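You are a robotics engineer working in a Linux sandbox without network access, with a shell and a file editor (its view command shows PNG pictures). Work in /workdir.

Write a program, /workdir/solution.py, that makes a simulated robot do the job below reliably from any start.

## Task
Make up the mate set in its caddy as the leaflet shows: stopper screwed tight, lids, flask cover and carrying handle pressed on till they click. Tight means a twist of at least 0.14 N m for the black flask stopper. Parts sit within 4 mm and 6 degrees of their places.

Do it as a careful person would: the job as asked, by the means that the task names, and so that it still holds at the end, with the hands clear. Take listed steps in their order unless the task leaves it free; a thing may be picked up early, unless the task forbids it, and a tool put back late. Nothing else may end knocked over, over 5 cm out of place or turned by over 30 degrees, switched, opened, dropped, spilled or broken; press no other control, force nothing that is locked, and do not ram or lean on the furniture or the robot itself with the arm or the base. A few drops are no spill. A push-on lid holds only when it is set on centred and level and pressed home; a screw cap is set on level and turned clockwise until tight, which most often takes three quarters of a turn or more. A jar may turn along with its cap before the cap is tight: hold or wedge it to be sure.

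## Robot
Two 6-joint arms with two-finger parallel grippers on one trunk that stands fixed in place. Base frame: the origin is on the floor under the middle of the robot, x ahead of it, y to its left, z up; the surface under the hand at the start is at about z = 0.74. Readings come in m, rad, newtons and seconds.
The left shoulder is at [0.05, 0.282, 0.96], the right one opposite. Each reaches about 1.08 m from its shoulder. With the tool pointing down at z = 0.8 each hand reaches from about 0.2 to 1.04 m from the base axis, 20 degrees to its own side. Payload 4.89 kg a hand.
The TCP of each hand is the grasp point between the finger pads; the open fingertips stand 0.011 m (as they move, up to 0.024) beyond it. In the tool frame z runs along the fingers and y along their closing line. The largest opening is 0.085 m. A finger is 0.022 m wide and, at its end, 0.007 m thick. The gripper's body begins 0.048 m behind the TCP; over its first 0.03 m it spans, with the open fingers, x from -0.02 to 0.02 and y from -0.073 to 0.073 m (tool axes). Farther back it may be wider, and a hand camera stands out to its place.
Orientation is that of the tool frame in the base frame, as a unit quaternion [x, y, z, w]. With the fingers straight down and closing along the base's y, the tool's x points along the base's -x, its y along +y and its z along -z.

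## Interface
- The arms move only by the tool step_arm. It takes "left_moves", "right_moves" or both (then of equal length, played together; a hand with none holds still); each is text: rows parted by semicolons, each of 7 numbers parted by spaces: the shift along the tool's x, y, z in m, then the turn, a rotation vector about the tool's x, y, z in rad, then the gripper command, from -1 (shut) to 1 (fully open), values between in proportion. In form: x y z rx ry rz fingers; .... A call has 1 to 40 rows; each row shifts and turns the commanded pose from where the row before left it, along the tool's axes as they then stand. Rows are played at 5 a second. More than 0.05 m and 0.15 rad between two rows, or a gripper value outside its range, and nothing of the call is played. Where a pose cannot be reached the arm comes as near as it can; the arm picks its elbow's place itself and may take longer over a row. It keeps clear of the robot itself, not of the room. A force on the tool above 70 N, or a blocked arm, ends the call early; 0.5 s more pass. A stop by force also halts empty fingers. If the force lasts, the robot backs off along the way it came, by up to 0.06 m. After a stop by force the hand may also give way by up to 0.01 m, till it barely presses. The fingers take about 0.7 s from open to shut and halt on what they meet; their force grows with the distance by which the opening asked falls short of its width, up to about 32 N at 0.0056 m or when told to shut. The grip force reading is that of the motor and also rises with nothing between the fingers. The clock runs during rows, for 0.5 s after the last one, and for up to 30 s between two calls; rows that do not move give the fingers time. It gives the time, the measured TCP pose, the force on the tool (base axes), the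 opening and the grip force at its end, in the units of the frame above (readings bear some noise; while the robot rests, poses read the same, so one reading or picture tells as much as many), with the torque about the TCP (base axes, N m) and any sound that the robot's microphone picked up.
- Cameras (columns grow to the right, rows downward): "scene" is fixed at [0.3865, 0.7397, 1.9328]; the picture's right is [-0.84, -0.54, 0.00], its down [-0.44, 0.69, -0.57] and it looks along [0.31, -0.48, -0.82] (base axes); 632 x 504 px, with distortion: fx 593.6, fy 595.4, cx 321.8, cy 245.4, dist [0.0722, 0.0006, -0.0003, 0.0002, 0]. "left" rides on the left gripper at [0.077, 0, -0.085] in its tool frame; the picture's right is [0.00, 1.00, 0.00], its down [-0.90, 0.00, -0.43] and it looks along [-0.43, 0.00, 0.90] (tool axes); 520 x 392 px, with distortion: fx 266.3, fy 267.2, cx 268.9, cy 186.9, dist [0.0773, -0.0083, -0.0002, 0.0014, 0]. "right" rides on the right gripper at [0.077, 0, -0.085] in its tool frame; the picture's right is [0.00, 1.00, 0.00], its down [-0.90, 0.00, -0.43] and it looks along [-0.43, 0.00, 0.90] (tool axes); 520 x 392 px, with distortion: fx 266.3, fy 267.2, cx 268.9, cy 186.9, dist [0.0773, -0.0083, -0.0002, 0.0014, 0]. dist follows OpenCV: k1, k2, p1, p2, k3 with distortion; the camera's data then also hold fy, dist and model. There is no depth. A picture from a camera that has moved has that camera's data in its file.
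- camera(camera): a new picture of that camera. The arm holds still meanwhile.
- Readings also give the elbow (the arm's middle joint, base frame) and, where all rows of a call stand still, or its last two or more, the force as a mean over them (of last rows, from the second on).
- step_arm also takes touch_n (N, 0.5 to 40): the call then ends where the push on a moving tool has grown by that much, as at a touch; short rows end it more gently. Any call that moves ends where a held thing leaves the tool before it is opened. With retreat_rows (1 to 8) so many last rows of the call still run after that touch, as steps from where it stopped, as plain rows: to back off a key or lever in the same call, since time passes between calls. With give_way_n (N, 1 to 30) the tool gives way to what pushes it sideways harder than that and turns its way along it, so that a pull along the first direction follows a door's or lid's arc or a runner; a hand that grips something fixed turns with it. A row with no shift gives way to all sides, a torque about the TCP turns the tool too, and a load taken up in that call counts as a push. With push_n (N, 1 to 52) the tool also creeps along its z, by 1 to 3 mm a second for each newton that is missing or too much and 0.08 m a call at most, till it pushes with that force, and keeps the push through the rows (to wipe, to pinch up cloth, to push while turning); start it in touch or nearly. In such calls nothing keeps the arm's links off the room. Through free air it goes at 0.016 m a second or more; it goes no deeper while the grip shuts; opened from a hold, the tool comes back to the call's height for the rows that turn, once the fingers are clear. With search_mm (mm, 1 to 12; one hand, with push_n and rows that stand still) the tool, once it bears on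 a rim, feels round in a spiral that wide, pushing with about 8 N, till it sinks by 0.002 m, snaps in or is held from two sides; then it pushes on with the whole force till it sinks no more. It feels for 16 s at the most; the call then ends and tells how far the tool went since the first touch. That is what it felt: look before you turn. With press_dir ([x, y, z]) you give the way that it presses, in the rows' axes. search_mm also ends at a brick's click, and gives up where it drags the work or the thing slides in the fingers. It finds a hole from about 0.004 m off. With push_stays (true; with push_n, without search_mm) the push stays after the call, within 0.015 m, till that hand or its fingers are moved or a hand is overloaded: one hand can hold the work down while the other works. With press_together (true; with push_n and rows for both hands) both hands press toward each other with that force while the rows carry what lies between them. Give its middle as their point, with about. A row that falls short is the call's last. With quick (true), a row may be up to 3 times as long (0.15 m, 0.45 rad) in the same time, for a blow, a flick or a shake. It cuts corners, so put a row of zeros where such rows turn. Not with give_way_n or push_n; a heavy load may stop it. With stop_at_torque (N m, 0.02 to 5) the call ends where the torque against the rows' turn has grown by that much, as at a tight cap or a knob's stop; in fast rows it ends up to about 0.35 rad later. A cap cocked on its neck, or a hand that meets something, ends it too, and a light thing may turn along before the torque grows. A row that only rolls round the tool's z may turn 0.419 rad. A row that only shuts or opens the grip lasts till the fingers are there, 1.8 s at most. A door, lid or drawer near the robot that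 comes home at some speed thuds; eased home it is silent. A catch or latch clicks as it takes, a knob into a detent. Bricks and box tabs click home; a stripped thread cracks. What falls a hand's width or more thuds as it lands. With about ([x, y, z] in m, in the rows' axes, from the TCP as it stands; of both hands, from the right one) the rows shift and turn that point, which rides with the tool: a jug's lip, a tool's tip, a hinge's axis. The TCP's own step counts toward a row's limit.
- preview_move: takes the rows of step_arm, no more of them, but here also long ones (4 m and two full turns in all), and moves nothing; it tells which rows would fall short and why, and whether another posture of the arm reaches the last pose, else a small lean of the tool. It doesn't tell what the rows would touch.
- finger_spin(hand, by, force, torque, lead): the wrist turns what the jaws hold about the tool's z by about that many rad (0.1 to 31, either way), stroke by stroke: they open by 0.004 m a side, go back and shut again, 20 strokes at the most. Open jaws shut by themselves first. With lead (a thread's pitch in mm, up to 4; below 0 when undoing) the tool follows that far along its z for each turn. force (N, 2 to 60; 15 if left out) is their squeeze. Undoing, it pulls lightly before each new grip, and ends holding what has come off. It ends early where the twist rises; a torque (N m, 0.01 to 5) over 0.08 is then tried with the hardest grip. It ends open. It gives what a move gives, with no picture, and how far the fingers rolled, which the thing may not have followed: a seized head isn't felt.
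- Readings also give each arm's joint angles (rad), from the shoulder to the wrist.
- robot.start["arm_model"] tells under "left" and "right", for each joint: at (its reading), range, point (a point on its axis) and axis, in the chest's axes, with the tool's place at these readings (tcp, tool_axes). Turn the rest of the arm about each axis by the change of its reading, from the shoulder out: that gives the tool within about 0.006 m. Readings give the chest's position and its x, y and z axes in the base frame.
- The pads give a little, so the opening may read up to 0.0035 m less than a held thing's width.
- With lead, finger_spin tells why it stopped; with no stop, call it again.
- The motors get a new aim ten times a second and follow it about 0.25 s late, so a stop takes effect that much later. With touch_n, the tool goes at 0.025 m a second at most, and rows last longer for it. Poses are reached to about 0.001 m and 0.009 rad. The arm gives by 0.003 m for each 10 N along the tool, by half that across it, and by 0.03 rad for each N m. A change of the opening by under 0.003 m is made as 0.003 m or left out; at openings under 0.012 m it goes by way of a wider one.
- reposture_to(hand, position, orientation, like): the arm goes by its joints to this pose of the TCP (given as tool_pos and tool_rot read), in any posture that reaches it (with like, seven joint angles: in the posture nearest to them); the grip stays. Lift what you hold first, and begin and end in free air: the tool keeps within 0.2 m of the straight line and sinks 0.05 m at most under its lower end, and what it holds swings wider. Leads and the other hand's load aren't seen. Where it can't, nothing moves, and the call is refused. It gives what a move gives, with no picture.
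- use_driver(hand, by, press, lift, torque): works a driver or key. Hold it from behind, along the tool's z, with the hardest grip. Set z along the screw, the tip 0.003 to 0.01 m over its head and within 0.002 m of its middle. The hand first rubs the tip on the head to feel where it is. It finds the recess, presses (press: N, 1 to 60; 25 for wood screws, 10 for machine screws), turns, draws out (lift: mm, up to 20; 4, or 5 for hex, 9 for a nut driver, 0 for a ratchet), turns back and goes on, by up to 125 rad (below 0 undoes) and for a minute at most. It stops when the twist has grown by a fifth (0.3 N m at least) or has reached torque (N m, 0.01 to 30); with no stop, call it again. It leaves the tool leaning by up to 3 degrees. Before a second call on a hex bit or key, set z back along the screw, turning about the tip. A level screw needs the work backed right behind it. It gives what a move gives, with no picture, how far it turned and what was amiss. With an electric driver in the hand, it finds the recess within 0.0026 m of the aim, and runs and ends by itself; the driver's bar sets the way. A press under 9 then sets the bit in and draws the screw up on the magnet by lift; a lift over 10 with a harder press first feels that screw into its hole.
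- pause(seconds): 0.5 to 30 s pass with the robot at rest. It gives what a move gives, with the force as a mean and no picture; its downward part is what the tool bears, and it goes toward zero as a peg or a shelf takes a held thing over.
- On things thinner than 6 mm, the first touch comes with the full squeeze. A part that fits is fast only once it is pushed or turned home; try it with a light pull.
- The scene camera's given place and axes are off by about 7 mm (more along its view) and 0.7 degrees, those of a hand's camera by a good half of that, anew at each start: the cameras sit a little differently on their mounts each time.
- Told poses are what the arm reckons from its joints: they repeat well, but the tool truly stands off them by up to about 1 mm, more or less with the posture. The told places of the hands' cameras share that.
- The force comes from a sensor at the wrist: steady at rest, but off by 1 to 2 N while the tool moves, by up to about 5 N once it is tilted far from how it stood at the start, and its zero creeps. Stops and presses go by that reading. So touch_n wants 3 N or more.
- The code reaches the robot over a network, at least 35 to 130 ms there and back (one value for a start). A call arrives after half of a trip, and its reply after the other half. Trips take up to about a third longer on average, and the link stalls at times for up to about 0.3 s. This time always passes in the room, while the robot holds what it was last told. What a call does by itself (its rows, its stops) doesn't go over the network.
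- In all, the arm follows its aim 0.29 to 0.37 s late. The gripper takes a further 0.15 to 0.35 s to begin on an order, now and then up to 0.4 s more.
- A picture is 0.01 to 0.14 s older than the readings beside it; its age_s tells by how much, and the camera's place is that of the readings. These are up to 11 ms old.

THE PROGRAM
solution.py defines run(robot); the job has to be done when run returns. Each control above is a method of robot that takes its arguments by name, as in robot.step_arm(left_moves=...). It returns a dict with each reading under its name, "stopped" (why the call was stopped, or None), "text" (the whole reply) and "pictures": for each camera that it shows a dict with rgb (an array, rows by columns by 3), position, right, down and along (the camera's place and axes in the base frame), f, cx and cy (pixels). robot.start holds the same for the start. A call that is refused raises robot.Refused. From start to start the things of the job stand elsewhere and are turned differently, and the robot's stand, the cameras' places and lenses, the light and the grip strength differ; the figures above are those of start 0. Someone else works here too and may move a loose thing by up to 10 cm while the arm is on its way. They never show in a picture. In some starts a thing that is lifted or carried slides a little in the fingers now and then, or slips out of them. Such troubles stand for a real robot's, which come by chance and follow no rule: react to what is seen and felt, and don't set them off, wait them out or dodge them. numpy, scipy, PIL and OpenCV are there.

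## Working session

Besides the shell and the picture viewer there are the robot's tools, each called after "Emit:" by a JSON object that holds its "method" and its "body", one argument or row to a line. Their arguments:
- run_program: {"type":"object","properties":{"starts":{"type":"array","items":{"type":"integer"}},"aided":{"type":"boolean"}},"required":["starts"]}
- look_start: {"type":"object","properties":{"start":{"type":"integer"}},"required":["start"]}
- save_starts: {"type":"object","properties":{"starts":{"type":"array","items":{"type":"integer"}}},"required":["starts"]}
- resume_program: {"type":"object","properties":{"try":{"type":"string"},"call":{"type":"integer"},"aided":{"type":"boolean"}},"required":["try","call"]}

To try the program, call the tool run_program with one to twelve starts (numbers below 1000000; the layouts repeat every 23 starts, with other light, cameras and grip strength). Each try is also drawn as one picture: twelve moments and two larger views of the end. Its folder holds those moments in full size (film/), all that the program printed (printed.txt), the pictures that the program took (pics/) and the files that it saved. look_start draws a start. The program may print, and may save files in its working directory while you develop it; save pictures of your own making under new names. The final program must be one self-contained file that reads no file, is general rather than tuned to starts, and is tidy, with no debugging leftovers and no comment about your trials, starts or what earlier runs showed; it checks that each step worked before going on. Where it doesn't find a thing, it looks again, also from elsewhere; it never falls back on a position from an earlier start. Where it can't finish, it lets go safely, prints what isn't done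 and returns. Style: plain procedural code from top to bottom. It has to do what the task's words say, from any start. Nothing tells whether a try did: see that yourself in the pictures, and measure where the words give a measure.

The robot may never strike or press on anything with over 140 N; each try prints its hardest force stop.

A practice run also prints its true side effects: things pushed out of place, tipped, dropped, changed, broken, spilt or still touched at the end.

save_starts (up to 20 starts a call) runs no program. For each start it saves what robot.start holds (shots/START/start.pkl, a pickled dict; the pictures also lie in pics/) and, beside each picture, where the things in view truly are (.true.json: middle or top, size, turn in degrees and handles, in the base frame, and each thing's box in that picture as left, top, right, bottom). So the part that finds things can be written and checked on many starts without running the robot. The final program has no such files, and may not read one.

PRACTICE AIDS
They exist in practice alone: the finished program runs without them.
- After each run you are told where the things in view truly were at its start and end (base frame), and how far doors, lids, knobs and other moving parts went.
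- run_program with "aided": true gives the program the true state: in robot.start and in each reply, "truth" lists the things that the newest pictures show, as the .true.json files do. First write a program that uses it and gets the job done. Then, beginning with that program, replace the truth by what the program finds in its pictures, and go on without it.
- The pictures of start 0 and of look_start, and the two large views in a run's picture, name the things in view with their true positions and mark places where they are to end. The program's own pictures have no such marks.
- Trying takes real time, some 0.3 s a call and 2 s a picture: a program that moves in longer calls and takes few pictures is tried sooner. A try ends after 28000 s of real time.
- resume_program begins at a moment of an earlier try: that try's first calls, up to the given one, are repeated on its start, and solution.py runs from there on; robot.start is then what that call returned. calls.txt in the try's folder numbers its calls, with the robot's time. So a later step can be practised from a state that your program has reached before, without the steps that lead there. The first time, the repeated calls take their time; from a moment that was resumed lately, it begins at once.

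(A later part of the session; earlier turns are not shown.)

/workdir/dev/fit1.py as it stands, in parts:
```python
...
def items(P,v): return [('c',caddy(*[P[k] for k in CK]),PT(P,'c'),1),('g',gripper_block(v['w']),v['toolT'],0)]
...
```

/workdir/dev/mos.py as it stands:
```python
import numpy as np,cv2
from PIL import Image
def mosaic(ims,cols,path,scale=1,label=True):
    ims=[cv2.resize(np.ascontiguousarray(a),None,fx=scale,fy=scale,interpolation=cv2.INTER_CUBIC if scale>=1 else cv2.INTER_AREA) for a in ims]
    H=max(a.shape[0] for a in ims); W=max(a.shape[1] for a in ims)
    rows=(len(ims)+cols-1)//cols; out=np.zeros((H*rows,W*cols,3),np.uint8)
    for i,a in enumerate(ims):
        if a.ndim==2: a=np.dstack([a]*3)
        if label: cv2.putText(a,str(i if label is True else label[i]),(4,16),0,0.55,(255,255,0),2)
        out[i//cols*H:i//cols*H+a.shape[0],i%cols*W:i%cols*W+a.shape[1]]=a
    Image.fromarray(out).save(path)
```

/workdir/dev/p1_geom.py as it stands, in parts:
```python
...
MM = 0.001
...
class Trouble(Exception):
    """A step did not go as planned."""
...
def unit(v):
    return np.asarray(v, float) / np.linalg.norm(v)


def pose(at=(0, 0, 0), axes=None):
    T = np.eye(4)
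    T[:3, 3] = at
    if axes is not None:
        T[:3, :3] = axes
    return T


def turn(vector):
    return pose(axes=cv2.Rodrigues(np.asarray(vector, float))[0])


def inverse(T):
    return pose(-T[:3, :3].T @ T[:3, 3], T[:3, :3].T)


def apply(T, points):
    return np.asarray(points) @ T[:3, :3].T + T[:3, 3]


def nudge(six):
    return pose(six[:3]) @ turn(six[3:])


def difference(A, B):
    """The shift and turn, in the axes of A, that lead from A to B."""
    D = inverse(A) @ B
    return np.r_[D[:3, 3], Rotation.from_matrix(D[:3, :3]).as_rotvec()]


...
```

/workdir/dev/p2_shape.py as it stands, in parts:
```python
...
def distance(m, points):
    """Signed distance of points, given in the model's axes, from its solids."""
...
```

View /workdir/v/a.png

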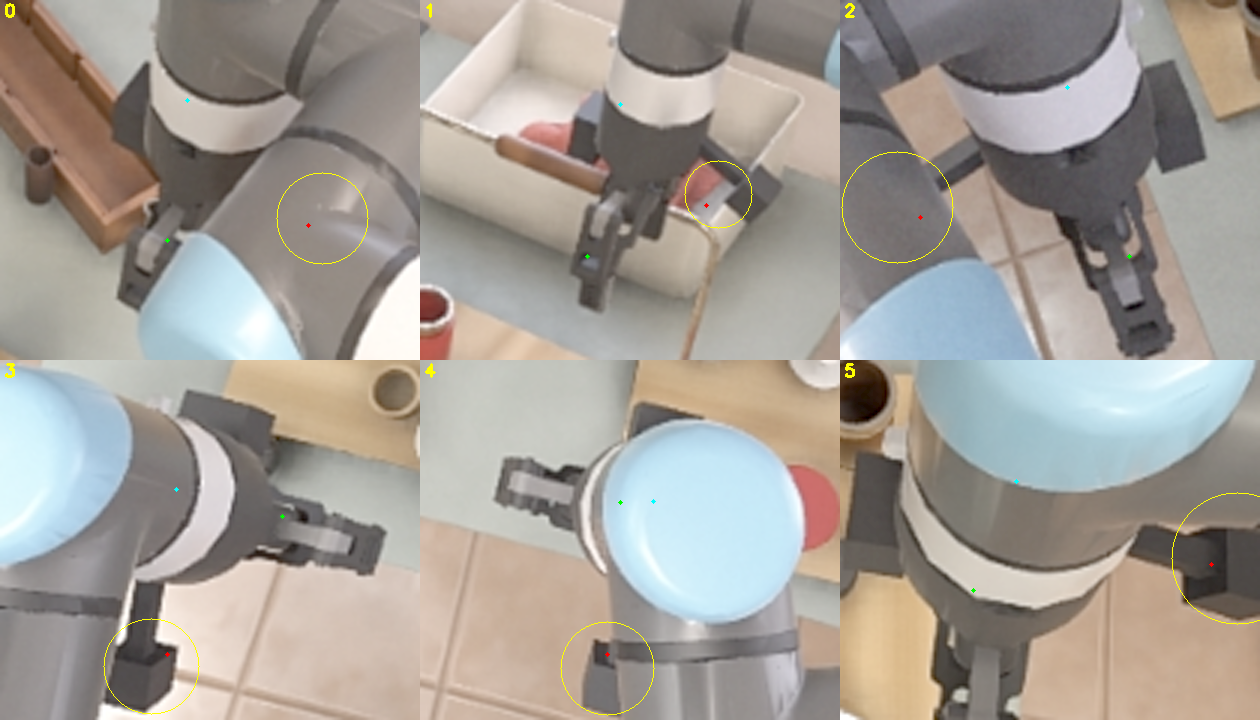

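```bash
cd /workdir/dev; cat > p4_arm.py <<'EOF'


# ---------------------------------------------------------------- the arms: what they reach and what they would touch

UPPER_ARM, FOREARM, SIDESTEP, WRIST, HAND = 0.425, 0.392, 0.134, 0.1, 0.242
LOWEST = np.array([-2.9, -1.6, 0.22, -1.1, 0.45, -2.92])
HIGHEST = np.array([2.9, 1.9, 2.7, 4.7, 2.7, 2.92])
WIDEST = 0.085
CAMERA = pose([0.077, 0, -0.085]) @ turn(-Y * 0.445) @ turn(Z * np.pi / 2)
HANDS = ('left', 'right')

arms = {}       # hand: its pose, opening, forces, camera mount and what it holds
world = {}      # name: pose of every thing that is known to rest somewhere


def other(hand):
    return HANDS[hand == 'left']


def dot(a, b):
    return (a * b).sum(-1)


def facing(at, yaw, lean=0.0):
    """The tool pose with the fingers down, leaning the way that the camera looks."""
    return pose(at) @ turn(Z * yaw) @ turn(Y * (np.pi - lean))


def arm_plane(bearing):
    ahead = np.stack([np.cos(bearing), np.sin(bearing), np.zeros_like(bearing)], -1)
    return ahead, np.cross(Z, ahead)


def joints(hand, poses):
    """The joint angles for a stack of tool poses."""
    side, along = arms[hand]['side'], poses[..., :3, 2]
    wrist = poses[..., :3, 3] - along * HAND - arms[hand]['base']
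    out = np.maximum(np.hypot(wrist[..., 0], wrist[..., 1]), SIDESTEP)
    bearing = np.arctan2(wrist[..., 1], wrist[..., 0]) + side * np.arcsin(SIDESTEP / out)
    ahead, left = arm_plane(bearing)
    link = np.cross(along, left)
    link /= np.linalg.norm(link, axis=-1, keepdims=True) + 1e-12
    u, v = dot(wrist - link * WRIST, ahead), (wrist - link * WRIST)[..., 2]
    elbow = np.arccos(np.clip((u * u + v * v - UPPER_ARM ** 2 - FOREARM ** 2) / (2 * UPPER_ARM * FOREARM), -1, 1))
    shoulder = np.arctan2(u, v) - np.arctan2(FOREARM * np.sin(elbow), UPPER_ARM + FOREARM * np.cos(elbow))
    pitch = shoulder + elbow + np.arctan2(link[..., 2], dot(link, ahead))
    yaw = np.arccos(np.clip(-side * dot(along, left), -1, 1))
    roll = -side * np.arctan2(dot(poses[..., :3, 1], link), -dot(poses[..., :3, 0], link))
    return np.stack([-side * bearing, shoulder, elbow, pitch, yaw, roll], -1)


def reaches(hand, poses):
    q = joints(hand, poses)
    return ((q > LOWEST) & (q < HIGHEST)).all(-1)


def skeleton(hand, q):
    """For a stack of joint angles: the corners of the arm from the shoulder to the wrist, and the tool poses."""
    side, base = arms[hand]['side'], arms[hand]['base']
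    ahead, left = arm_plane(-side * q[:, 0])
    shoulder, elbow, pitch, yaw, roll = (q[:, k, None] for k in range(1, 6))
    inward = -side * left * SIDESTEP
    bend = base + UPPER_ARM * (np.sin(shoulder) * ahead + np.cos(shoulder) * Z)
    end = bend + FOREARM * (np.sin(shoulder + elbow) * ahead + np.cos(shoulder + elbow) * Z)
    link = np.cos(pitch - shoulder - elbow) * ahead + np.sin(pitch - shoulder - elbow) * Z
    wrist = end + inward + link * WRIST
    along = np.sin(yaw) * np.cross(left, link) - side * np.cos(yaw) * left
    x = -np.cos(roll) * link + side * np.sin(roll) * np.cross(along, link)
    poses = np.tile(np.eye(4), (len(q), 1, 1))
    poses[:, :3] = np.stack([x, np.cross(along, x), along, wrist + along * HAND], -1)
    corners = [base + inward, bend + inward, bend, end, end + inward - link * 0.03, wrist, wrist - along * 0.03,
               wrist + along * 0.09]
    return np.stack(corners, 1), poses


def fingertip(width):
    """How far the fingertips stand beyond the TCP."""
    return np.sqrt(0.0575 ** 2 - (width / 2 - 0.0057) ** 2) - 0.033


def gripper_balls(width):
    """Balls (x, y, z, radius) that cover the gripper and its camera."""
    tip, half = fingertip(width) / MM, width / 2 / MM
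    finger = [(x, half + 3.5, tip - z, 3.5) for x in (-7.5, -2.5, 2.5, 7.5) for z in (3.5, 9, 15)]
    finger += [(x, half + y, tip, 0) for x in (-11, 11) for y in (0, 7)]
    finger += [(x, half + 7, tip - z, 7) for x in (-6, 6) for z in (16, 24, 32, 40)]
    for x in (-9, 9):
        finger += [(x, half + y, tip - 49, 12) for y in (9, 20)]
        finger += [(x, 13 + (half - 5.5) * k, -77 + (tip + 33) * k, 11) for k in (0.3, 0.65)]
        finger += [(x, 62 + (half - 37) * k, -88 + (tip + 37) * k, 14) for k in (0, 0.35, 0.7)]
    finger += [(x, 24, -84, 21) for x in (-12, 12)]
    body = [(0, 0, -z, 43) for z in (106, 125, 145)] + [(83, 0, -97, 26), (52, 0, -118, 20), (-46, 0, -128, 28)]
    return np.vstack([finger, np.array(finger) * [1, -1, 1, 1], body]) * MM


def arm_balls(hand, poses, width, load):
    """Middles (pose, ball, 3) and radii of the balls that cover an arm, its gripper and the points of its load."""
    corners = skeleton(hand, joints(hand, poses))[0]
    links = [corners[:, k, None] + (corners[:, k + 1] - corners[:, k])[:, None] * np.linspace(0, 1, count)[:, None]
             for k, count in enumerate((8, 3, 10, 4, 4, 1, 4))]
    balls = gripper_balls(width)
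    if load is not None:
        balls = np.vstack([balls, np.c_[load, np.zeros(len(load))]])
    middles = np.concatenate(links + [balls[:, :3] @ poses[:, :3, :3].transpose(0, 2, 1) + poses[:, None, :3, 3]], 1)
    return middles, np.r_[np.full(11, 0.07), np.full(23, 0.055), balls[:, 3]]


def load_of(hand):
    """Points on what the hand holds, in the tool's axes."""
    arm = arms[hand]
    return apply(arm['hold'], MODELS[arm['held']]['hull'][::3]) if arm['held'] else None


def gap_to_things(middles, radii, things):
    """The least distance, up to 0.04 m, of each set of balls from the things (name: pose)."""
    points, sizes = middles.reshape(-1, 3), np.tile(radii, len(middles))
    gaps = np.full(len(points), 0.04)
    for name, T in things.items():
        m = MODELS[name]
        low, high = apply(T, m['hull']).min(0) - 0.04, apply(T, m['hull']).max(0) + 0.04
        near = np.flatnonzero((points[:, 2] - sizes < high[2]) & (points[:, 1] + sizes > low[1]))
        near = near[((points[near] + sizes[near, None] > low) & (points[near] - sizes[near, None] < high)).all(1)]
        if len(near):
            gaps[near] = np.minimum(gaps[near], distance(m, apply(inverse(T), points[near])) - sizes[near])
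    return gaps.reshape(len(middles), -1).min(1)


def clearance(hand, poses, width, load=None, things=None):
    """The least distance of the arm from the room and the other arm at each pose; -1 where it cannot reach."""
    gaps = np.full(len(poses), -1.0)
    within = np.flatnonzero(reaches(hand, poses))
    if len(within):
        middles, radii = arm_balls(hand, poses[within], width, load)
        gaps[within] = gap_to_things(middles, radii, world if things is None else things)
        partner = other(hand)
        theirs, sizes = arm_balls(partner, arms[partner]['at'][None], arms[partner]['width'], load_of(partner))
        for middle, size in zip(theirs[0], sizes):
            if size > 0.006 and np.abs(middles[..., 1] - middle[1]).min() < 0.2:
                apart = (np.linalg.norm(middles - middle, axis=2) - radii - size).min(1)
                gaps[within] = np.minimum(gaps[within], apart - 0.01)
    return gaps


# ---------------------------------------------------------------- moving

def note_readings(reply):
    for hand, arm in arms.items():
        arm['told'] = pose(reply[hand + '_tool_pos'], Rotation.from_quat(reply[hand + '_tool_rot']).as_matrix())
        arm['at'] = pose(arm['offset']) @ arm['told']
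        arm['width'] = min(reply[hand + '_gripper_width'], WIDEST)
        arm['force'], arm['moment'] = np.array(reply[hand + '_force']), np.array(reply[hand + '_moment'])
    return reply


def play(robot, hand, steps, **options):
    """Plays steps (shift and turn in the tool's axes) with the fingers as they were last told."""
    for first in range(0, len(steps), 40):
        rows = '; '.join(' '.join('%.6f' % v for v in [*step, arms[hand]['grip']]) for step in steps[first:first + 40])
        reply = note_readings(robot.step_arm(**{hand + '_moves': rows}, **options))
        if reply['stopped']:
            break
    return reply


def steps_along(poses):
    return [difference(A, B) for A, B in zip(poses, poses[1:])]


def straight(A, B, step=0.04):
    """Poses on the straight way from A to B."""
    six = difference(A, B)
    count = int(max(np.linalg.norm(six[:3]) / step, np.linalg.norm(six[3:]) / 0.12)) + 1
    return np.array([A @ nudge(six * k) for k in np.linspace(0, 1, count + 1)])


def sweep(hand, A, B, step):
    """Poses on the way from A to B on which every joint turns evenly."""
    first, last = joints(hand, np.array([A, B]))
    for count in range(1, 200):
        poses = skeleton(hand, np.linspace(first, last, count + 1))[1]
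        shifts = np.linalg.norm(np.diff(poses[:, :3, 3], axis=0), axis=1)
        turns = np.arccos(np.clip(((poses[1:, :3, :3] * poses[:-1, :3, :3]).sum((1, 2)) - 1) / 2, -1, 1))
        if shifts.max() < step and turns.max() < step * 3:
            break
    return poses


def raised(hand, T, height):
    """The pose straight above T, drawn in towards the shoulder where the arm is too short for that."""
    T = pose(Z * max(height - T[2, 3], 0)) @ T
    inward = unit((arms[hand]['base'] - T[:3, 3]) * [1, 1, 0])
    while joints(hand, T)[2] < LOWEST[2]:
        T = pose(inward * 0.01) @ T
    return T


def route(hand, goal, margin=0.02):
    """The corners of the lowest free way to the goal: up, across and down."""
    start, width, load = arms[hand]['at'], arms[hand]['width'], load_of(hand)
    ends = np.minimum(clearance(hand, np.array([start, goal]), width, load) - 0.002, margin)
    for needed in (margin, 0.006):
        for height in np.arange(min(start[2, 3], goal[2, 3]), 1.3, 0.03):
            up, down = raised(hand, start, height), raised(hand, goal, height)
            legs = (straight(start, up, 0.01), sweep(hand, up, down, 0.02), straight(down, goal, 0.01))
            if all(clearance(hand, legs[k], width, load).min() >= least
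                   for k, least in ((1, needed), (0, min(ends[0], needed)), (2, min(ends[1], needed)))):
                return start, up, down, goal
    raise Trouble('no free way for the %s hand' % hand)


def travel(robot, hand, goal):
    """Goes to the goal round everything that is known."""
    start, up, down, goal = route(hand, goal)
    step = 0.035 if arms[hand]['held'] else 0.047
    way = np.concatenate([straight(start, up, step), sweep(hand, up, down, step), straight(down, goal, step), [goal]])
    reply = play(robot, hand, steps_along(way))
    if reply['stopped'] or np.linalg.norm(arms[hand]['at'][:3, 3] - goal[:3, 3]) > 0.01:
        raise Trouble('the %s hand did not arrive: %s' % (hand, reply['stopped']))


def glide(robot, hand, goal, step=0.03, **options):
    """Goes straight to the goal; tells why it stopped short, if it did."""
    return play(robot, hand, steps_along(straight(arms[hand]['at'], goal, step)), **options)['stopped']


def set_fingers(robot, hand, width):
    arms[hand]['grip'] = float(np.clip(2 * width / WIDEST - 1, -1, 1))
    play(robot, hand, [np.zeros(6)] * 2)
EOF
cat > t_survey.py <<'EOF'

MODELS={}
import pickle
SURVEY = [(0.72, 0.33, 0, 0, 0.085), (0.84, 0.33, 0, 0.2, 0.085), (0.80, 0.42, 1.4, 0, 0.06), (0.78, 0.30, -1.57, 0, 0.03),
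          (0.72, 0.05, -1.3, 0.1, 0.085), (0.78, 0.20, 2.4, 0, 0.085)]
def setup(start):
    for hand, side in zip(HANDS, (1, -1)):
        arms[hand] = dict(side=side, base=np.array(start['chest position']) + [0.06, 0.42 * side, 0], grip=1.0, offset=np.zeros(3), held=None, hold=None)
    note_readings(start)
def spots(hand):
    s=arms[hand]['side']
    return [(facing([x,0.06+s*y,1.09],s*yaw,lean),w) for x,y,yaw,lean,w in SURVEY]
def run(robot):
    setup(robot.start); out=[]
    for h in HANDS:
        glide(robot,h,raised(h,arms[h]['at'],1.09))
    for h in HANDS:
        travel(robot,h,facing([0.5,0.5*arms[h]['side'],1.1],0))
    p=robot.camera(camera='scene')['pictures']['scene']; p['hand']='scene'; out.append(p)
    for h in HANDS:
        for T,w in spots(h):
            arms[h]['grip']=2*w/WIDEST-1
            travel(robot,h,T)
            p=robot.camera(camera=h)['pictures'][h]; p['hand']=h; p['w']=arms[h]['width']; p['tool']=arms[h]['told']; p['goal']=T; out.append(p)
        if h=='left': travel(robot,h,facing([0.5,0.5*arms[h]['side'],1.1],0))
    pickle.dump(dict(views=out,start={k:v for k,v in robot.start.items() if k!='pictures'}),open('views.pkl','wb'))
EOF
cat p1_geom.py p2_shape.py p4_arm.py t_survey.py > ../solution.py
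cd ..; python -c "
exec(open('solution.py').read())
for i in range(23):
    S=pickle.load(open(f'shots/{i}/start.pkl','rb')); setup(S)
    print(i,*[np.round(arms[h]['at'][:3,3],2) for h in HANDS],*[np.round(joints(h,arms[h]['at'])-np.delete(S[h+'_joint angles'],2),2).max() for h in HANDS],*[np.round(S[h+'_tool_rot'],1) for h in HANDS],*[S[h+'_gripper_width'] for h in HANDS]) if i%3==0 else 0
print([k for k in S if k not in('pictures',)])
print(np.round(CAMERA,3))
for h in HANDS:
    for T,w in spots(h):
        q=joints(h,T[None]); print(h,np.round(q[0],2),reaches(h,T),abs(skeleton(h,q)[1][0]-T).max().round(6))
"
```

```text
0 [0.59 0.25 1.06] [ 0.72 -0.27  0.99] -0.0 0.0 [ 0.  1.  0. -0.] [0. 1. 0. 0.] 0.0853 0.0853
3 [0.67 0.36 1.09] [ 0.62 -0.31  1.06] 0.0 -0.0 [0. 1. 0. 0.] [0. 1. 0. 0.] 0.0853 0.0853
6 [0.51 0.24 1.08] [ 0.53 -0.19  1.07] 0.0 0.0 [0. 1. 0. 0.] [0. 1. 0. 0.] 0.0853 0.0853
9 [0.62 0.26 1.01] [ 0.66 -0.27  1.  ] -0.0 -0.0 [0. 1. 0. 0.] [0. 1. 0. 0.] 0.0853 0.0853
12 [0.58 0.45 1.  ] [ 0.54 -0.14  1.09] -0.0 -0.0 [ 0.  1.  0. -0.] [-0.  1.  0. -0.] 0.0852 0.0852
15 [0.57 0.26 1.09] [ 0.52 -0.22  1.08] 0.0 -0.0 [ 0.  1. -0.  0.] [0. 1. 0. 0.] 0.0853 0.0853
18 [0.37 0.65 1.01] [ 0.53 -0.18  1.01] 0.0 -0.0 [-0.  1.  0.  0.] [-0.  1. -0.  0.] 0.0851 0.0851
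21 [0.61 0.4  1.09] [ 0.7  -0.24  1.02] 0.0 -0.0 [0. 1. 0. 0.] [0. 1. 0. 0.] 0.0852 0.0852
['stopped', 'text', 't', 'left_tool_pos', 'left_tool_rot', 'left_force', 'left_moment', 'left_gripper_width', 'left_gripper_force', 'left_joint angles', 'left_elbow', 'right_tool_pos', 'right_tool_rot', 'right_force', 'right_moment', 'right_gripper_width', 'right_gripper_force', 'right_joint angles', 'right_elbow', 'chest position', 'chest axes', 'arm_model']
[[ 0.    -0.903 -0.43   0.077]
 [ 1.     0.     0.     0.   ]
 [ 0.    -0.43   0.903 -0.085]
 [ 0.     0.     0.     1.   ]]
left [-0.16  0.37  1.26  1.63  1.57 -0.16] True 0.0
left [-0.14  0.57  1.02  1.79  1.54 -0.14] True 0.0
left [-0.26  0.6   0.92  1.52  1.57  1.14] True 0.0
left [-0.1   0.54  1.01  1.55  1.57 -1.67] True 0.0
left [ 0.22  0.51  1.07  1.63  1.48 -1.07] True 0.0
left [0.04 0.58 0.95 1.53 1.57 2.44] True 0.0
right [0.02 0.42 1.2  1.61 1.57 0.02] True 0.0
right [0.02 0.61 0.96 1.77 1.58 0.02] True 0.0
right [-0.1   0.6   0.92  1.52  1.57  1.3 ] True 0.0
right [ 0.06  0.6   0.92  1.52  1.57 -1.51] True 0.0
right [ 0.38  0.68  0.8   1.54  1.49 -0.92] True 0.0
right [0.2  0.69 0.76 1.46 1.57 2.6 ] True 0.0
```

Emit:
{"method": "run_program", "body": {
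  "starts": [23,24,25,27,29,30,33,34,35,43,44,45]
}}

```text
start 23: the program ran to its end; ended at 71 s after 30 calls; force stops 0; side effects: none; picture: runs/008_start23/film.png
truly, at the start (base frame, m): mate caddy middle [0.843, 0.033, 0.768], turned 157.0 degrees; caddy divider middle [0.83, 0.28, 0.784], turned 0.0 degrees; caddy divider middle [0.875, 0.28, 0.784], turned 0.0 degrees; caddy divider middle [0.92, 0.28, 0.784], turned 0.0 degrees; slim blue flask middle [0.855, 0.43, 0.822], turned -90.0 degrees; small wooden mate middle [0.705, 0.307, 0.791], turned -102.0 degrees; steel mate straw middle [0.93, 0.375, 0.826], turned -90.0 degrees; straw brush middle [0.93, 0.435, 0.813], turned -90.0 degrees; green yerba tin middle [1.004, -0.126, 0.783], turned 135.0 degrees; white pourer middle [1.001, -0.292, 0.761], turned 1.0 degrees; red sugar tin middle [0.895, -0.296, 0.789], turned 83.0 degrees; white pourer middle [0.819, -0.299, 0.764], turned -70.0 degrees; black flask stopper middle [0.863, 0.356, 0.765], turned -65.0 degrees; steel flask cover middle [0.675, 0.482, 0.766], turned 125.0 degrees; green tin lid middle [0.664, -0.148, 0.764], turned 5.0 degrees; red tin lid middle [0.68, -0.315, 0.769], turned -91.0 degrees
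truly, at the end (base frame, m): mate caddy middle [0.843, 0.033, 0.768], turned 157.0 degrees; caddy divider middle [0.83, 0.28, 0.784], turned 0.0 degrees; caddy divider middle [0.875, 0.28, 0.784], turned 0.0 degrees; caddy divider middle [0.92, 0.28, 0.784], turned 0.0 degrees; slim blue flask middle [0.855, 0.43, 0.822], turned -90.0 degrees; small wooden mate middle [0.705, 0.307, 0.791], turned -102.0 degrees; steel mate straw middle [0.93, 0.375, 0.826], turned -90.0 degrees; straw brush middle [0.93, 0.435, 0.813], turned -90.0 degrees; green yerba tin middle [1.004, -0.126, 0.783], turned 135.0 degrees; white pourer middle [1.001, -0.292, 0.761], turned 1.0 degrees; red sugar tin middle [0.895, -0.296, 0.789], turned 83.0 degrees; white pourer middle [0.819, -0.299, 0.764], turned -70.0 degrees; black flask stopper middle [0.863, 0.356, 0.765], turned -65.0 degrees; steel flask cover middle [0.675, 0.482, 0.766], turned 125.0 degrees; green tin lid middle [0.664, -0.148, 0.764], turned 5.0 degrees; red tin lid middle [0.68, -0.315, 0.769], turned -91.0 degrees

start 24: the program ran to its end; ended at 71 s after 30 calls; force stops 0; side effects: none; picture: runs/008_start24/film.png
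truly, at the start (base frame, m): mate caddy middle [0.83, -0.04, 0.768], turned -159.0 degrees; caddy divider middle [0.83, 0.18, 0.784], turned 0.0 degrees; caddy divider middle [0.875, 0.18, 0.784], turned 0.0 degrees; caddy divider middle [0.92, 0.18, 0.784], turned 0.0 degrees; slim blue flask middle [0.734, 0.466, 0.768], turned -176.0 degrees; small wooden mate middle [0.751, 0.161, 0.791], turned -135.0 degrees; steel mate straw middle [0.93, 0.275, 0.826], turned -90.0 degrees; straw brush middle [0.93, 0.335, 0.814], turned -90.0 degrees; green yerba tin middle [0.895, -0.314, 0.789], turned 2.0 degrees; white pourer middle [0.812, -0.352, 0.764], turned -23.0 degrees; red sugar tin middle [1.013, -0.27, 0.784], turned -162.0 degrees; white pourer middle [0.974, -0.368, 0.764], turned -173.0 degrees; black flask stopper middle [0.692, 0.281, 0.765], turned -46.0 degrees; steel flask cover middle [0.684, 0.389, 0.766], turned 76.0 degrees; green tin lid middle [0.652, -0.381, 0.765], turned -138.0 degrees; red tin lid middle [0.688, -0.248, 0.766], turned -79.0 degrees
truly, at the end (base frame, m): mate caddy middle [0.83, -0.04, 0.768], turned -159.0 degrees; caddy divider middle [0.83, 0.18, 0.784], turned 0.0 degrees; caddy divider middle [0.875, 0.18, 0.784], turned 0.0 degrees; caddy divider middle [0.92, 0.18, 0.784], turned 0.0 degrees; slim blue flask middle [0.734, 0.466, 0.768], turned -176.0 degrees; small wooden mate middle [0.751, 0.161, 0.791], turned -135.0 degrees; steel mate straw middle [0.93, 0.275, 0.826], turned -90.0 degrees; straw brush middle [0.93, 0.335, 0.814], turned -90.0 degrees; green yerba tin middle [0.895, -0.314, 0.789], turned 2.0 degrees; white pourer middle [0.812, -0.352, 0.764], turned -23.0 degrees; red sugar tin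 middle [1.013, -0.27, 0.784], turned -162.0 degrees; white pourer middle [0.974, -0.368, 0.764], turned -173.0 degrees; black flask stopper middle [0.692, 0.281, 0.765], turned -46.0 degrees; steel flask cover middle [0.684, 0.389, 0.766], turned 76.0 degrees; green tin lid middle [0.652, -0.381, 0.765], turned -138.0 degrees; red tin lid middle [0.688, -0.248, 0.766], turned -79.0 degrees

start 25: the program ran to its end; ended at 72 s after 30 calls; force stops 0; side effects: none; picture: runs/008_start25/film.png
truly, at the start (base frame, m): mate caddy middle [0.778, 0.126, 0.768], turned -177.0 degrees; caddy divider middle [0.83, 0.33, 0.784], turned 0.0 degrees; caddy divider middle [0.875, 0.33, 0.784], turned 0.0 degrees; caddy divider middle [0.92, 0.33, 0.784], turned 0.0 degrees; slim blue flask middle [0.966, 0.626, 0.767], turned 175.0 degrees; small wooden mate middle [0.702, 0.332, 0.791], turned -41.0 degrees; steel mate straw middle [0.93, 0.425, 0.826], turned -90.0 degrees; straw brush middle [0.93, 0.485, 0.814], turned -90.0 degrees; green yerba tin middle [1.036, -0.203, 0.769], turned 94.0 degrees; white pourer middle [0.791, -0.146, 0.764], turned -89.0 degrees; red sugar tin middle [0.879, -0.239, 0.789], turned -89.0 degrees; white pourer middle [0.791, -0.228, 0.764], turned 135.0 degrees; black flask stopper middle [0.661, 0.493, 0.754], turned 21.0 degrees; steel flask cover middle [0.825, 0.52, 0.771], turned 24.0 degrees; green tin lid middle [0.671, -0.137, 0.769], turned 140.0 degrees; red tin lid middle [0.68, -0.226, 0.769], turned -166.0 degrees
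truly, at the end (base frame, m): mate caddy middle [0.778, 0.126, 0.768], turned -177.0 degrees; caddy divider middle [0.83, 0.33, 0.784], turned 0.0 degrees; caddy divider middle [0.875, 0.33, 0.784], turned 0.0 degrees; caddy divider middle [0.92, 0.33, 0.784], turned 0.0 degrees; slim blue flask middle [0.966, 0.626, 0.767], turned 175.0 degrees; small wooden mate middle [0.702, 0.332, 0.791], turned -41.0 degrees; steel mate straw middle [0.93, 0.425, 0.826], turned -90.0 degrees; straw brush middle [0.93, 0.485, 0.814], turned -90.0 degrees; green yerba tin middle [1.036, -0.203, 0.769], turned 94.0 degrees; white pourer middle [0.791, -0.146, 0.764], turned -89.0 degrees; red sugar tin middle [0.879, -0.239, 0.789], turned -89.0 degrees; white pourer middle [0.791, -0.228, 0.764], turned 135.0 degrees; black flask stopper middle [0.661, 0.493, 0.754], turned 21.0 degrees; steel flask cover middle [0.825, 0.52, 0.771], turned 24.0 degrees; green tin lid middle [0.671, -0.137, 0.769], turned 140.0 degrees; red tin lid middle [0.68, -0.226, 0.769], turned -166.0 degrees

start 27: the program ran to its end; ended at 71 s after 30 calls; force stops 0; side effects: none; picture: runs/008_start27/film.png
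truly, at the start (base frame, m): mate caddy middle [0.824, 0.124, 0.768], turned 37.0 degrees; caddy divider middle [0.828, 0.378, 0.784], turned 0.0 degrees; caddy divider middle [0.873, 0.379, 0.784], turned 0.0 degrees; caddy divider middle [0.918, 0.379, 0.784], turned 0.0 degrees; slim blue flask middle [0.823, 0.509, 0.822], turned -33.0 degrees; small wooden mate middle [0.743, 0.375, 0.791], turned -90.0 degrees; steel mate straw middle [0.927, 0.474, 0.826], turned -90.0 degrees; straw brush middle [0.927, 0.534, 0.813], turned -90.0 degrees; green yerba tin middle [0.899, -0.078, 0.789], turned -5.0 degrees; white pourer middle [0.823, -0.161, 0.764], turned 53.0 degrees; red sugar tin middle [0.91, -0.19, 0.789], turned -90.0 degrees; white pourer middle [0.984, -0.146, 0.764], turned -179.0 degrees; black flask stopper middle [0.694, 0.461, 0.766], turned -121.0 degrees; steel flask cover middle [0.669, 0.547, 0.769], turned -62.0 degrees; green tin lid middle [0.744, -0.071, 0.769], turned -153.0 degrees; red tin lid middle [0.74, -0.19, 0.769], turned 180.0 degrees
truly, at the end (base frame, m): mate caddy middle [0.824, 0.124, 0.768], turned 37.0 degrees; caddy divider middle [0.828, 0.378, 0.784], turned 0.0 degrees; caddy divider middle [0.873, 0.379, 0.784], turned 0.0 degrees; caddy divider middle [0.918, 0.379, 0.784], turned 0.0 degrees; slim blue flask middle [0.823, 0.509, 0.822], turned -33.0 degrees; small wooden mate middle [0.743, 0.375, 0.791], turned -90.0 degrees; steel mate straw middle [0.927, 0.474, 0.826], turned -90.0 degrees; straw brush middle [0.927, 0.534, 0.813], turned -90.0 degrees; green yerba tin middle [0.899, -0.078, 0.789], turned -5.0 degrees; white pourer middle [0.823, -0.161, 0.764], turned 53.0 degrees; red sugar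 tin middle [0.91, -0.19, 0.789], turned -90.0 degrees; white pourer middle [0.984, -0.146, 0.764], turned -179.0 degrees; black flask stopper middle [0.694, 0.461, 0.766], turned -121.0 degrees; steel flask cover middle [0.669, 0.547, 0.769], turned -62.0 degrees; green tin lid middle [0.744, -0.071, 0.769], turned -153.0 degrees; red tin lid middle [0.74, -0.19, 0.769], turned 180.0 degrees

start 29: the program ran to its end; ended at 71 s after 30 calls; force stops 0; side effects: none; picture: runs/008_start29/film.png
truly, at the start (base frame, m): mate caddy middle [0.774, -0.16, 0.768], turned 9.0 degrees; caddy divider middle [0.829, 0.187, 0.784], turned -1.0 degrees; caddy divider middle [0.874, 0.187, 0.784], turned -1.0 degrees; caddy divider middle [0.919, 0.186, 0.784], turned -1.0 degrees; slim blue flask middle [0.785, 0.365, 0.822], turned 168.0 degrees; small wooden mate middle [0.736, 0.168, 0.791], turned 49.0 degrees; steel mate straw middle [0.93, 0.281, 0.826], turned -91.0 degrees; straw brush middle [0.931, 0.341, 0.813], turned -91.0 degrees; green yerba tin middle [1.02, -0.338, 0.783], turned -86.0 degrees; white pourer middle [0.863, -0.303, 0.764], turned 93.0 degrees; red sugar tin middle [0.997, -0.175, 0.778], turned 152.0 degrees; white pourer middle [0.825, -0.39, 0.764], turned -90.0 degrees; black flask stopper middle [0.915, 0.435, 0.754], turned 77.0 degrees; steel flask cover middle [0.673, 0.34, 0.769], turned -166.0 degrees; green tin lid middle [0.695, -0.299, 0.769], turned -92.0 degrees; red tin lid middle [0.695, -0.39, 0.769], turned -101.0 degrees
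truly, at the end (base frame, m): mate caddy middle [0.774, -0.16, 0.768], turned 9.0 degrees; caddy divider middle [0.829, 0.187, 0.784], turned -1.0 degrees; caddy divider middle [0.874, 0.187, 0.784], turned -1.0 degrees; caddy divider middle [0.919, 0.186, 0.784], turned -1.0 degrees; slim blue flask middle [0.785, 0.365, 0.822], turned 168.0 degrees; small wooden mate middle [0.736, 0.168, 0.791], turned 49.0 degrees; steel mate straw middle [0.93, 0.281, 0.826], turned -91.0 degrees; straw brush middle [0.931, 0.341, 0.813], turned -91.0 degrees; green yerba tin middle [1.02, -0.338, 0.783], turned -86.0 degrees; white pourer middle [0.863, -0.303, 0.764], turned 93.0 degrees; red sugar tin middle [0.997, -0.175, 0.778], turned 152.0 degrees; white pourer middle [0.825, -0.39, 0.764], turned -90.0 degrees; black flask stopper middle [0.915, 0.435, 0.754], turned 77.0 degrees; steel flask cover middle [0.673, 0.34, 0.769], turned -166.0 degrees; green tin lid middle [0.695, -0.299, 0.769], turned -92.0 degrees; red tin lid middle [0.695, -0.39, 0.769], turned -101.0 degrees

start 30: the program ran to its end; ended at 71 s after 30 calls; force stops 0; side effects: none; picture: runs/008_start30/film.png
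truly, at the start (base frame, m): mate caddy middle [0.845, 0.097, 0.768], turned 27.0 degrees; caddy divider middle [0.873, 0.33, 0.784], turned -3.0 degrees; caddy divider middle [0.918, 0.328, 0.784], turned -3.0 degrees; caddy divider middle [0.963, 0.325, 0.784], turned -3.0 degrees; slim blue flask middle [0.875, 0.444, 0.822], turned -179.0 degrees; small wooden mate middle [0.762, 0.316, 0.791], turned 166.0 degrees; steel mate straw middle [0.979, 0.419, 0.826], turned -93.0 degrees; straw brush middle [0.982, 0.479, 0.813], turned -93.0 degrees; green yerba tin middle [1.017, -0.022, 0.769], turned 9.0 degrees; white pourer middle [0.911, -0.16, 0.764], turned -180.0 degrees; red sugar tin middle [1.005, -0.228, 0.789], turned -109.0 degrees; white pourer middle [0.844, -0.236, 0.764], turned 139.0 degrees; black flask stopper middle [0.743, 0.408, 0.766], turned -13.0 degrees; steel flask cover middle [0.882, 0.549, 0.767], turned 134.0 degrees; green tin lid middle [0.727, -0.084, 0.764], turned 33.0 degrees; red tin lid middle [0.711, -0.251, 0.767], turned 135.0 degrees
truly, at the end (base frame, m): mate caddy middle [0.845, 0.097, 0.768], turned 27.0 degrees; caddy divider middle [0.873, 0.33, 0.784], turned -3.0 degrees; caddy divider middle [0.918, 0.328, 0.784], turned -3.0 degrees; caddy divider middle [0.963, 0.325, 0.784], turned -3.0 degrees; slim blue flask middle [0.875, 0.444, 0.822], turned -179.0 degrees; small wooden mate middle [0.762, 0.316, 0.791], turned 166.0 degrees; steel mate straw middle [0.979, 0.419, 0.826], turned -93.0 degrees; straw brush middle [0.982, 0.479, 0.813], turned -93.0 degrees; green yerba tin middle [1.017, -0.022, 0.769], turned 9.0 degrees; white pourer middle [0.911, -0.16, 0.764], turned -180.0 degrees; red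 sugar tin middle [1.005, -0.228, 0.789], turned -109.0 degrees; white pourer middle [0.844, -0.236, 0.764], turned 139.0 degrees; black flask stopper middle [0.743, 0.408, 0.766], turned -13.0 degrees; steel flask cover middle [0.882, 0.549, 0.767], turned 134.0 degrees; green tin lid middle [0.727, -0.084, 0.764], turned 33.0 degrees; red tin lid middle [0.711, -0.251, 0.767], turned 135.0 degrees

start 33: the program ran to its end; ended at 72 s after 30 calls; force stops 0; side effects: none; picture: runs/008_start33/film.png
truly, at the start (base frame, m): mate caddy middle [0.825, -0.052, 0.768], turned -91.0 degrees; caddy divider middle [0.83, 0.18, 0.784], turned 0.0 degrees; caddy divider middle [0.875, 0.18, 0.784], turned 0.0 degrees; caddy divider middle [0.92, 0.18, 0.784], turned 0.0 degrees; slim blue flask middle [0.853, 0.481, 0.767], turned 179.0 degrees; small wooden mate middle [0.702, 0.133, 0.791], turned 140.0 degrees; steel mate straw middle [0.93, 0.275, 0.826], turned -90.0 degrees; straw brush middle [0.93, 0.335, 0.814], turned -90.0 degrees; green yerba tin middle [0.839, -0.267, 0.789], turned -108.0 degrees; white pourer middle [1.006, -0.356, 0.76], turned -135.0 degrees; red sugar tin middle [0.945, -0.181, 0.768], turned 169.0 degrees; white pourer middle [0.827, -0.392, 0.764], turned -91.0 degrees; black flask stopper middle [0.641, 0.285, 0.76], turned -87.0 degrees; steel flask cover middle [0.763, 0.338, 0.771], turned 37.0 degrees; green tin lid middle [0.694, -0.233, 0.765], turned -72.0 degrees; red tin lid middle [0.736, -0.356, 0.769], turned 152.0 degrees
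truly, at the end (base frame, m): mate caddy middle [0.825, -0.052, 0.768], turned -91.0 degrees; caddy divider middle [0.83, 0.18, 0.784], turned 0.0 degrees; caddy divider middle [0.875, 0.18, 0.784], turned 0.0 degrees; caddy divider middle [0.92, 0.18, 0.784], turned 0.0 degrees; slim blue flask middle [0.853, 0.481, 0.767], turned 179.0 degrees; small wooden mate middle [0.702, 0.133, 0.791], turned 140.0 degrees; steel mate straw middle [0.93, 0.275, 0.826], turned -90.0 degrees; straw brush middle [0.93, 0.335, 0.814], turned -90.0 degrees; green yerba tin middle [0.839, -0.267, 0.789], turned -108.0 degrees; white pourer middle [1.006, -0.356, 0.76], turned -135.0 degrees; red sugar tin middle [0.945, -0.181, 0.768], turned 169.0 degrees; white pourer middle [0.827, -0.392, 0.764], turned -91.0 degrees; black flask stopper middle [0.641, 0.285, 0.76], turned -87.0 degrees; steel flask cover middle [0.763, 0.338, 0.771], turned 37.0 degrees; green tin lid middle [0.694, -0.233, 0.765], turned -72.0 degrees; red tin lid middle [0.736, -0.356, 0.769], turned 152.0 degrees

start 34: the program ran to its end; ended at 70 s after 30 calls; force stops 0; side effects: none; picture: runs/008_start34/film.png
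truly, at the start (base frame, m): mate caddy middle [0.86, 0.047, 0.768], turned -32.0 degrees; caddy divider middle [0.83, 0.28, 0.784], turned 0.0 degrees; caddy divider middle [0.875, 0.28, 0.784], turned 0.0 degrees; caddy divider middle [0.92, 0.28, 0.784], turned 0.0 degrees; slim blue flask middle [0.757, 0.566, 0.768], turned -176.0 degrees; small wooden mate middle [0.705, 0.272, 0.791], turned 15.0 degrees; steel mate straw middle [0.93, 0.375, 0.826], turned -90.0 degrees; straw brush middle [0.93, 0.435, 0.814], turned -90.0 degrees; green yerba tin middle [1.076, -0.17, 0.769], turned -100.0 degrees; white pourer middle [0.925, -0.158, 0.764], turned 8.0 degrees; red sugar tin middle [0.911, -0.289, 0.789], turned -94.0 degrees; white pourer middle [1.001, -0.257, 0.762], turned 75.0 degrees; black flask stopper middle [0.866, 0.405, 0.765], turned 17.0 degrees; steel flask cover middle [0.667, 0.471, 0.766], turned 50.0 degrees; green tin lid middle [0.701, -0.155, 0.769], turned 34.0 degrees; red tin lid middle [0.727, -0.264, 0.769], turned 72.0 degrees
truly, at the end (base frame, m): mate caddy middle [0.86, 0.047, 0.768], turned -32.0 degrees; caddy divider middle [0.83, 0.28, 0.784], turned 0.0 degrees; caddy divider middle [0.875, 0.28, 0.784], turned 0.0 degrees; caddy divider middle [0.92, 0.28, 0.784], turned 0.0 degrees; slim blue flask middle [0.757, 0.566, 0.768], turned -176.0 degrees; small wooden mate middle [0.705, 0.272, 0.791], turned 15.0 degrees; steel mate straw middle [0.93, 0.375, 0.826], turned -90.0 degrees; straw brush middle [0.93, 0.435, 0.814], turned -90.0 degrees; green yerba tin middle [1.076, -0.17, 0.769], turned -100.0 degrees; white pourer middle [0.925, -0.158, 0.764], turned 8.0 degrees; red sugar tin middle [0.911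, -0.289, 0.789], turned -94.0 degrees; white pourer middle [1.001, -0.257, 0.762], turned 75.0 degrees; black flask stopper middle [0.866, 0.405, 0.765], turned 17.0 degrees; steel flask cover middle [0.667, 0.471, 0.766], turned 50.0 degrees; green tin lid middle [0.701, -0.155, 0.769], turned 34.0 degrees; red tin lid middle [0.727, -0.264, 0.769], turned 72.0 degrees

start 35: the program ran to its end; ended at 70 s after 30 calls; force stops 0; side effects: none; picture: runs/008_start35/film.png
truly, at the start (base frame, m): mate caddy middle [0.84, 0.091, 0.768], turned -146.0 degrees; caddy divider middle [0.855, 0.334, 0.784], turned 1.0 degrees; caddy divider middle [0.9, 0.335, 0.784], turned 1.0 degrees; caddy divider middle [0.945, 0.336, 0.784], turned 1.0 degrees; slim blue flask middle [0.879, 0.516, 0.822], turned -22.0 degrees; small wooden mate middle [0.746, 0.357, 0.791], turned -49.0 degrees; steel mate straw middle [0.952, 0.432, 0.826], turned -89.0 degrees; straw brush middle [0.951, 0.492, 0.813], turned -89.0 degrees; green yerba tin middle [0.922, -0.123, 0.789], turned 51.0 degrees; white pourer middle [0.756, -0.107, 0.764], turned -61.0 degrees; red sugar tin middle [0.982, -0.254, 0.789], turned 119.0 degrees; white pourer middle [0.825, -0.24, 0.764], turned -90.0 degrees; black flask stopper middle [0.674, 0.518, 0.758], turned -55.0 degrees; steel flask cover middle [0.789, 0.495, 0.771], turned -155.0 degrees; green tin lid middle [0.655, -0.117, 0.765], turned -49.0 degrees; red tin lid middle [0.661, -0.241, 0.767], turned 112.0 degrees
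truly, at the end (base frame, m): mate caddy middle [0.84, 0.091, 0.768], turned -146.0 degrees; caddy divider middle [0.855, 0.334, 0.784], turned 1.0 degrees; caddy divider middle [0.9, 0.335, 0.784], turned 1.0 degrees; caddy divider middle [0.945, 0.336, 0.784], turned 1.0 degrees; slim blue flask middle [0.879, 0.516, 0.822], turned -22.0 degrees; small wooden mate middle [0.746, 0.357, 0.791], turned -49.0 degrees; steel mate straw middle [0.952, 0.432, 0.826], turned -89.0 degrees; straw brush middle [0.951, 0.492, 0.813], turned -89.0 degrees; green yerba tin middle [0.922, -0.123, 0.789], turned 51.0 degrees; white pourer middle [0.756, -0.107, 0.764], turned -61.0 degrees; red sugar tin middle [0.982, -0.254, 0.789], turned 119.0 degrees; white pourer middle [0.825, -0.24, 0.764], turned -90.0 degrees; black flask stopper middle [0.674, 0.518, 0.758], turned -55.0 degrees; steel flask cover middle [0.789, 0.495, 0.771], turned -155.0 degrees; green tin lid middle [0.655, -0.117, 0.765], turned -49.0 degrees; red tin lid middle [0.661, -0.241, 0.767], turned 112.0 degrees

start 43: the program ran to its end; ended at 72 s after 30 calls; force stops 0; side effects: none; picture: runs/008_start43/film.png
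truly, at the start (base frame, m): mate caddy middle [0.809, 0.123, 0.768], turned -157.0 degrees; caddy divider middle [0.83, 0.33, 0.784], turned 0.0 degrees; caddy divider middle [0.875, 0.33, 0.784], turned 0.0 degrees; caddy divider middle [0.92, 0.33, 0.784], turned 0.0 degrees; slim blue flask middle [1.067, 0.362, 0.767], turned 93.0 degrees; small wooden mate middle [0.745, 0.327, 0.791], turned -90.0 degrees; steel mate straw middle [0.93, 0.425, 0.826], turned -90.0 degrees; straw brush middle [0.93, 0.485, 0.814], turned -90.0 degrees; green yerba tin middle [0.91, -0.145, 0.789], turned -90.0 degrees; white pourer middle [0.913, -0.24, 0.764], turned 113.0 degrees; red sugar tin middle [1.011, -0.161, 0.784], turned -56.0 degrees; white pourer middle [0.815, -0.258, 0.764], turned 101.0 degrees; black flask stopper middle [0.99, 0.52, 0.754], turned -82.0 degrees; steel flask cover middle [0.722, 0.505, 0.771], turned -128.0 degrees; green tin lid middle [0.659, -0.099, 0.764], turned 64.0 degrees; red tin lid middle [0.726, -0.198, 0.769], turned 134.0 degrees
truly, at the end (base frame, m): mate caddy middle [0.809, 0.123, 0.768], turned -157.0 degrees; caddy divider middle [0.83, 0.33, 0.784], turned 0.0 degrees; caddy divider middle [0.875, 0.33, 0.784], turned 0.0 degrees; caddy divider middle [0.92, 0.33, 0.784], turned 0.0 degrees; slim blue flask middle [1.067, 0.362, 0.767], turned 93.0 degrees; small wooden mate middle [0.745, 0.327, 0.791], turned -90.0 degrees; steel mate straw middle [0.93, 0.425, 0.826], turned -90.0 degrees; straw brush middle [0.93, 0.485, 0.814], turned -90.0 degrees; green yerba tin middle [0.91, -0.145, 0.789], turned -90.0 degrees; white pourer middle [0.913, -0.24, 0.764], turned 113.0 degrees; red sugar tin middle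 [1.011, -0.161, 0.784], turned -56.0 degrees; white pourer middle [0.815, -0.258, 0.764], turned 101.0 degrees; black flask stopper middle [0.99, 0.52, 0.754], turned -82.0 degrees; steel flask cover middle [0.722, 0.505, 0.771], turned -128.0 degrees; green tin lid middle [0.659, -0.099, 0.764], turned 64.0 degrees; red tin lid middle [0.726, -0.198, 0.769], turned 134.0 degrees

start 44: the program ran to its end; ended at 70 s after 30 calls; force stops 0; side effects: none; picture: runs/008_start44/film.png
truly, at the start (base frame, m): mate caddy middle [0.82, 0.075, 0.768], turned 35.0 degrees; caddy divider middle [0.83, 0.28, 0.784], turned 0.0 degrees; caddy divider middle [0.875, 0.28, 0.784], turned 0.0 degrees; caddy divider middle [0.92, 0.28, 0.784], turned 0.0 degrees; slim blue flask middle [0.821, 0.568, 0.767], turned -178.0 degrees; small wooden mate middle [0.745, 0.277, 0.791], turned -90.0 degrees; steel mate straw middle [0.93, 0.375, 0.826], turned -90.0 degrees; straw brush middle [0.93, 0.435, 0.814], turned -90.0 degrees; green yerba tin middle [0.91, -0.195, 0.789], turned -90.0 degrees; white pourer middle [0.816, -0.137, 0.76], turned 64.0 degrees; red sugar tin middle [1.012, -0.208, 0.784], turned -76.0 degrees; white pourer middle [0.918, -0.288, 0.764], turned -166.0 degrees; black flask stopper middle [0.643, 0.412, 0.76], turned 86.0 degrees; steel flask cover middle [0.934, 0.499, 0.767], turned 1.0 degrees; green tin lid middle [0.681, -0.145, 0.765], turned 136.0 degrees; red tin lid middle [0.723, -0.278, 0.769], turned 153.0 degrees
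truly, at the end (base frame, m): mate caddy middle [0.82, 0.075, 0.768], turned 35.0 degrees; caddy divider middle [0.83, 0.28, 0.784], turned 0.0 degrees; caddy divider middle [0.875, 0.28, 0.784], turned 0.0 degrees; caddy divider middle [0.92, 0.28, 0.784], turned 0.0 degrees; slim blue flask middle [0.821, 0.568, 0.767], turned -178.0 degrees; small wooden mate middle [0.745, 0.277, 0.791], turned -90.0 degrees; steel mate straw middle [0.93, 0.375, 0.826], turned -90.0 degrees; straw brush middle [0.93, 0.435, 0.814], turned -90.0 degrees; green yerba tin middle [0.91, -0.195, 0.789], turned -90.0 degrees; white pourer middle [0.816, -0.137, 0.76], turned 64.0 degrees; red sugar tin middle [1.012, -0.208, 0.784], turned -76.0 degrees; white pourer middle [0.918, -0.288, 0.764], turned -166.0 degrees; black flask stopper middle [0.643, 0.412, 0.76], turned 86.0 degrees; steel flask cover middle [0.934, 0.499, 0.767], turned 1.0 degrees; green tin lid middle [0.681, -0.145, 0.765], turned 136.0 degrees; red tin lid middle [0.723, -0.278, 0.769], turned 153.0 degrees

start 45: the program ran to its end; ended at 71 s after 30 calls; force stops 0; side effects: none; picture: runs/008_start45/film.png
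truly, at the start (base frame, m): mate caddy middle [0.751, 0.135, 0.768], turned -93.0 degrees; caddy divider middle [0.833, 0.378, 0.784], turned 1.0 degrees; caddy divider middle [0.878, 0.379, 0.784], turned 1.0 degrees; caddy divider middle [0.923, 0.379, 0.784], turned 1.0 degrees; slim blue flask middle [0.72, 0.666, 0.767], turned -175.0 degrees; small wooden mate middle [0.721, 0.397, 0.791], turned 90.0 degrees; steel mate straw middle [0.932, 0.474, 0.826], turned -89.0 degrees; straw brush middle [0.931, 0.534, 0.814], turned -89.0 degrees; green yerba tin middle [0.91, -0.095, 0.789], turned -90.0 degrees; white pourer middle [0.777, -0.222, 0.764], turned 93.0 degrees; red sugar tin middle [0.986, -0.128, 0.789], turned 85.0 degrees; white pourer middle [0.995, -0.05, 0.759], turned -101.0 degrees; black flask stopper middle [0.873, 0.616, 0.76], turned 179.0 degrees; steel flask cover middle [0.688, 0.568, 0.768], turned 109.0 degrees; green tin lid middle [0.689, -0.099, 0.769], turned 73.0 degrees; red tin lid middle [0.661, -0.207, 0.767], turned 97.0 degrees
truly, at the end (base frame, m): mate caddy middle [0.751, 0.135, 0.768], turned -93.0 degrees; caddy divider middle [0.833, 0.378, 0.784], turned 1.0 degrees; caddy divider middle [0.878, 0.379, 0.784], turned 1.0 degrees; caddy divider middle [0.923, 0.379, 0.784], turned 1.0 degrees; slim blue flask middle [0.72, 0.666, 0.767], turned -175.0 degrees; small wooden mate middle [0.721, 0.397, 0.791], turned 90.0 degrees; steel mate straw middle [0.932, 0.474, 0.826], turned -89.0 degrees; straw brush middle [0.931, 0.534, 0.814], turned -89.0 degrees; green yerba tin middle [0.91, -0.095, 0.789], turned -90.0 degrees; white pourer middle [0.777, -0.222, 0.764], turned 93.0 degrees; red sugar tin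 middle [0.986, -0.128, 0.789], turned 85.0 degrees; white pourer middle [0.995, -0.05, 0.759], turned -101.0 degrees; black flask stopper middle [0.873, 0.616, 0.76], turned 179.0 degrees; steel flask cover middle [0.688, 0.568, 0.768], turned 109.0 degrees; green tin lid middle [0.689, -0.099, 0.769], turned 73.0 degrees; red tin lid middle [0.661, -0.207, 0.767], turned 97.0 degrees
```

```bash
cd /workdir/dev; python -c "
import pickle,glob,numpy as np
from mos import mosaic
D=pickle.load(open('../runs/008_start34/views.pkl','rb'))
mosaic([v['rgb'] for v in D['views'][1:]],4,'../v/a.png',0.75)
ims=[]
for f in sorted(glob.glob('../runs/008_*/views.pkl')):
    D=pickle.load(open(f,'rb')); ims+=[D['views'][1]['rgb'][:260,60:460],D['views'][7]['rgb'][:260,60:460]]
mosaic(ims,4,'../v/b.png',0.85)
print(D['views'][1].keys())
"
```

```text
dict_keys(['position', 'right', 'down', 'along', 'f', 'cx', 'cy', 'fy', 'dist', 'model', 'age_s', 'rgb', 'hand', 'w', 'tool', 'goal'])
```

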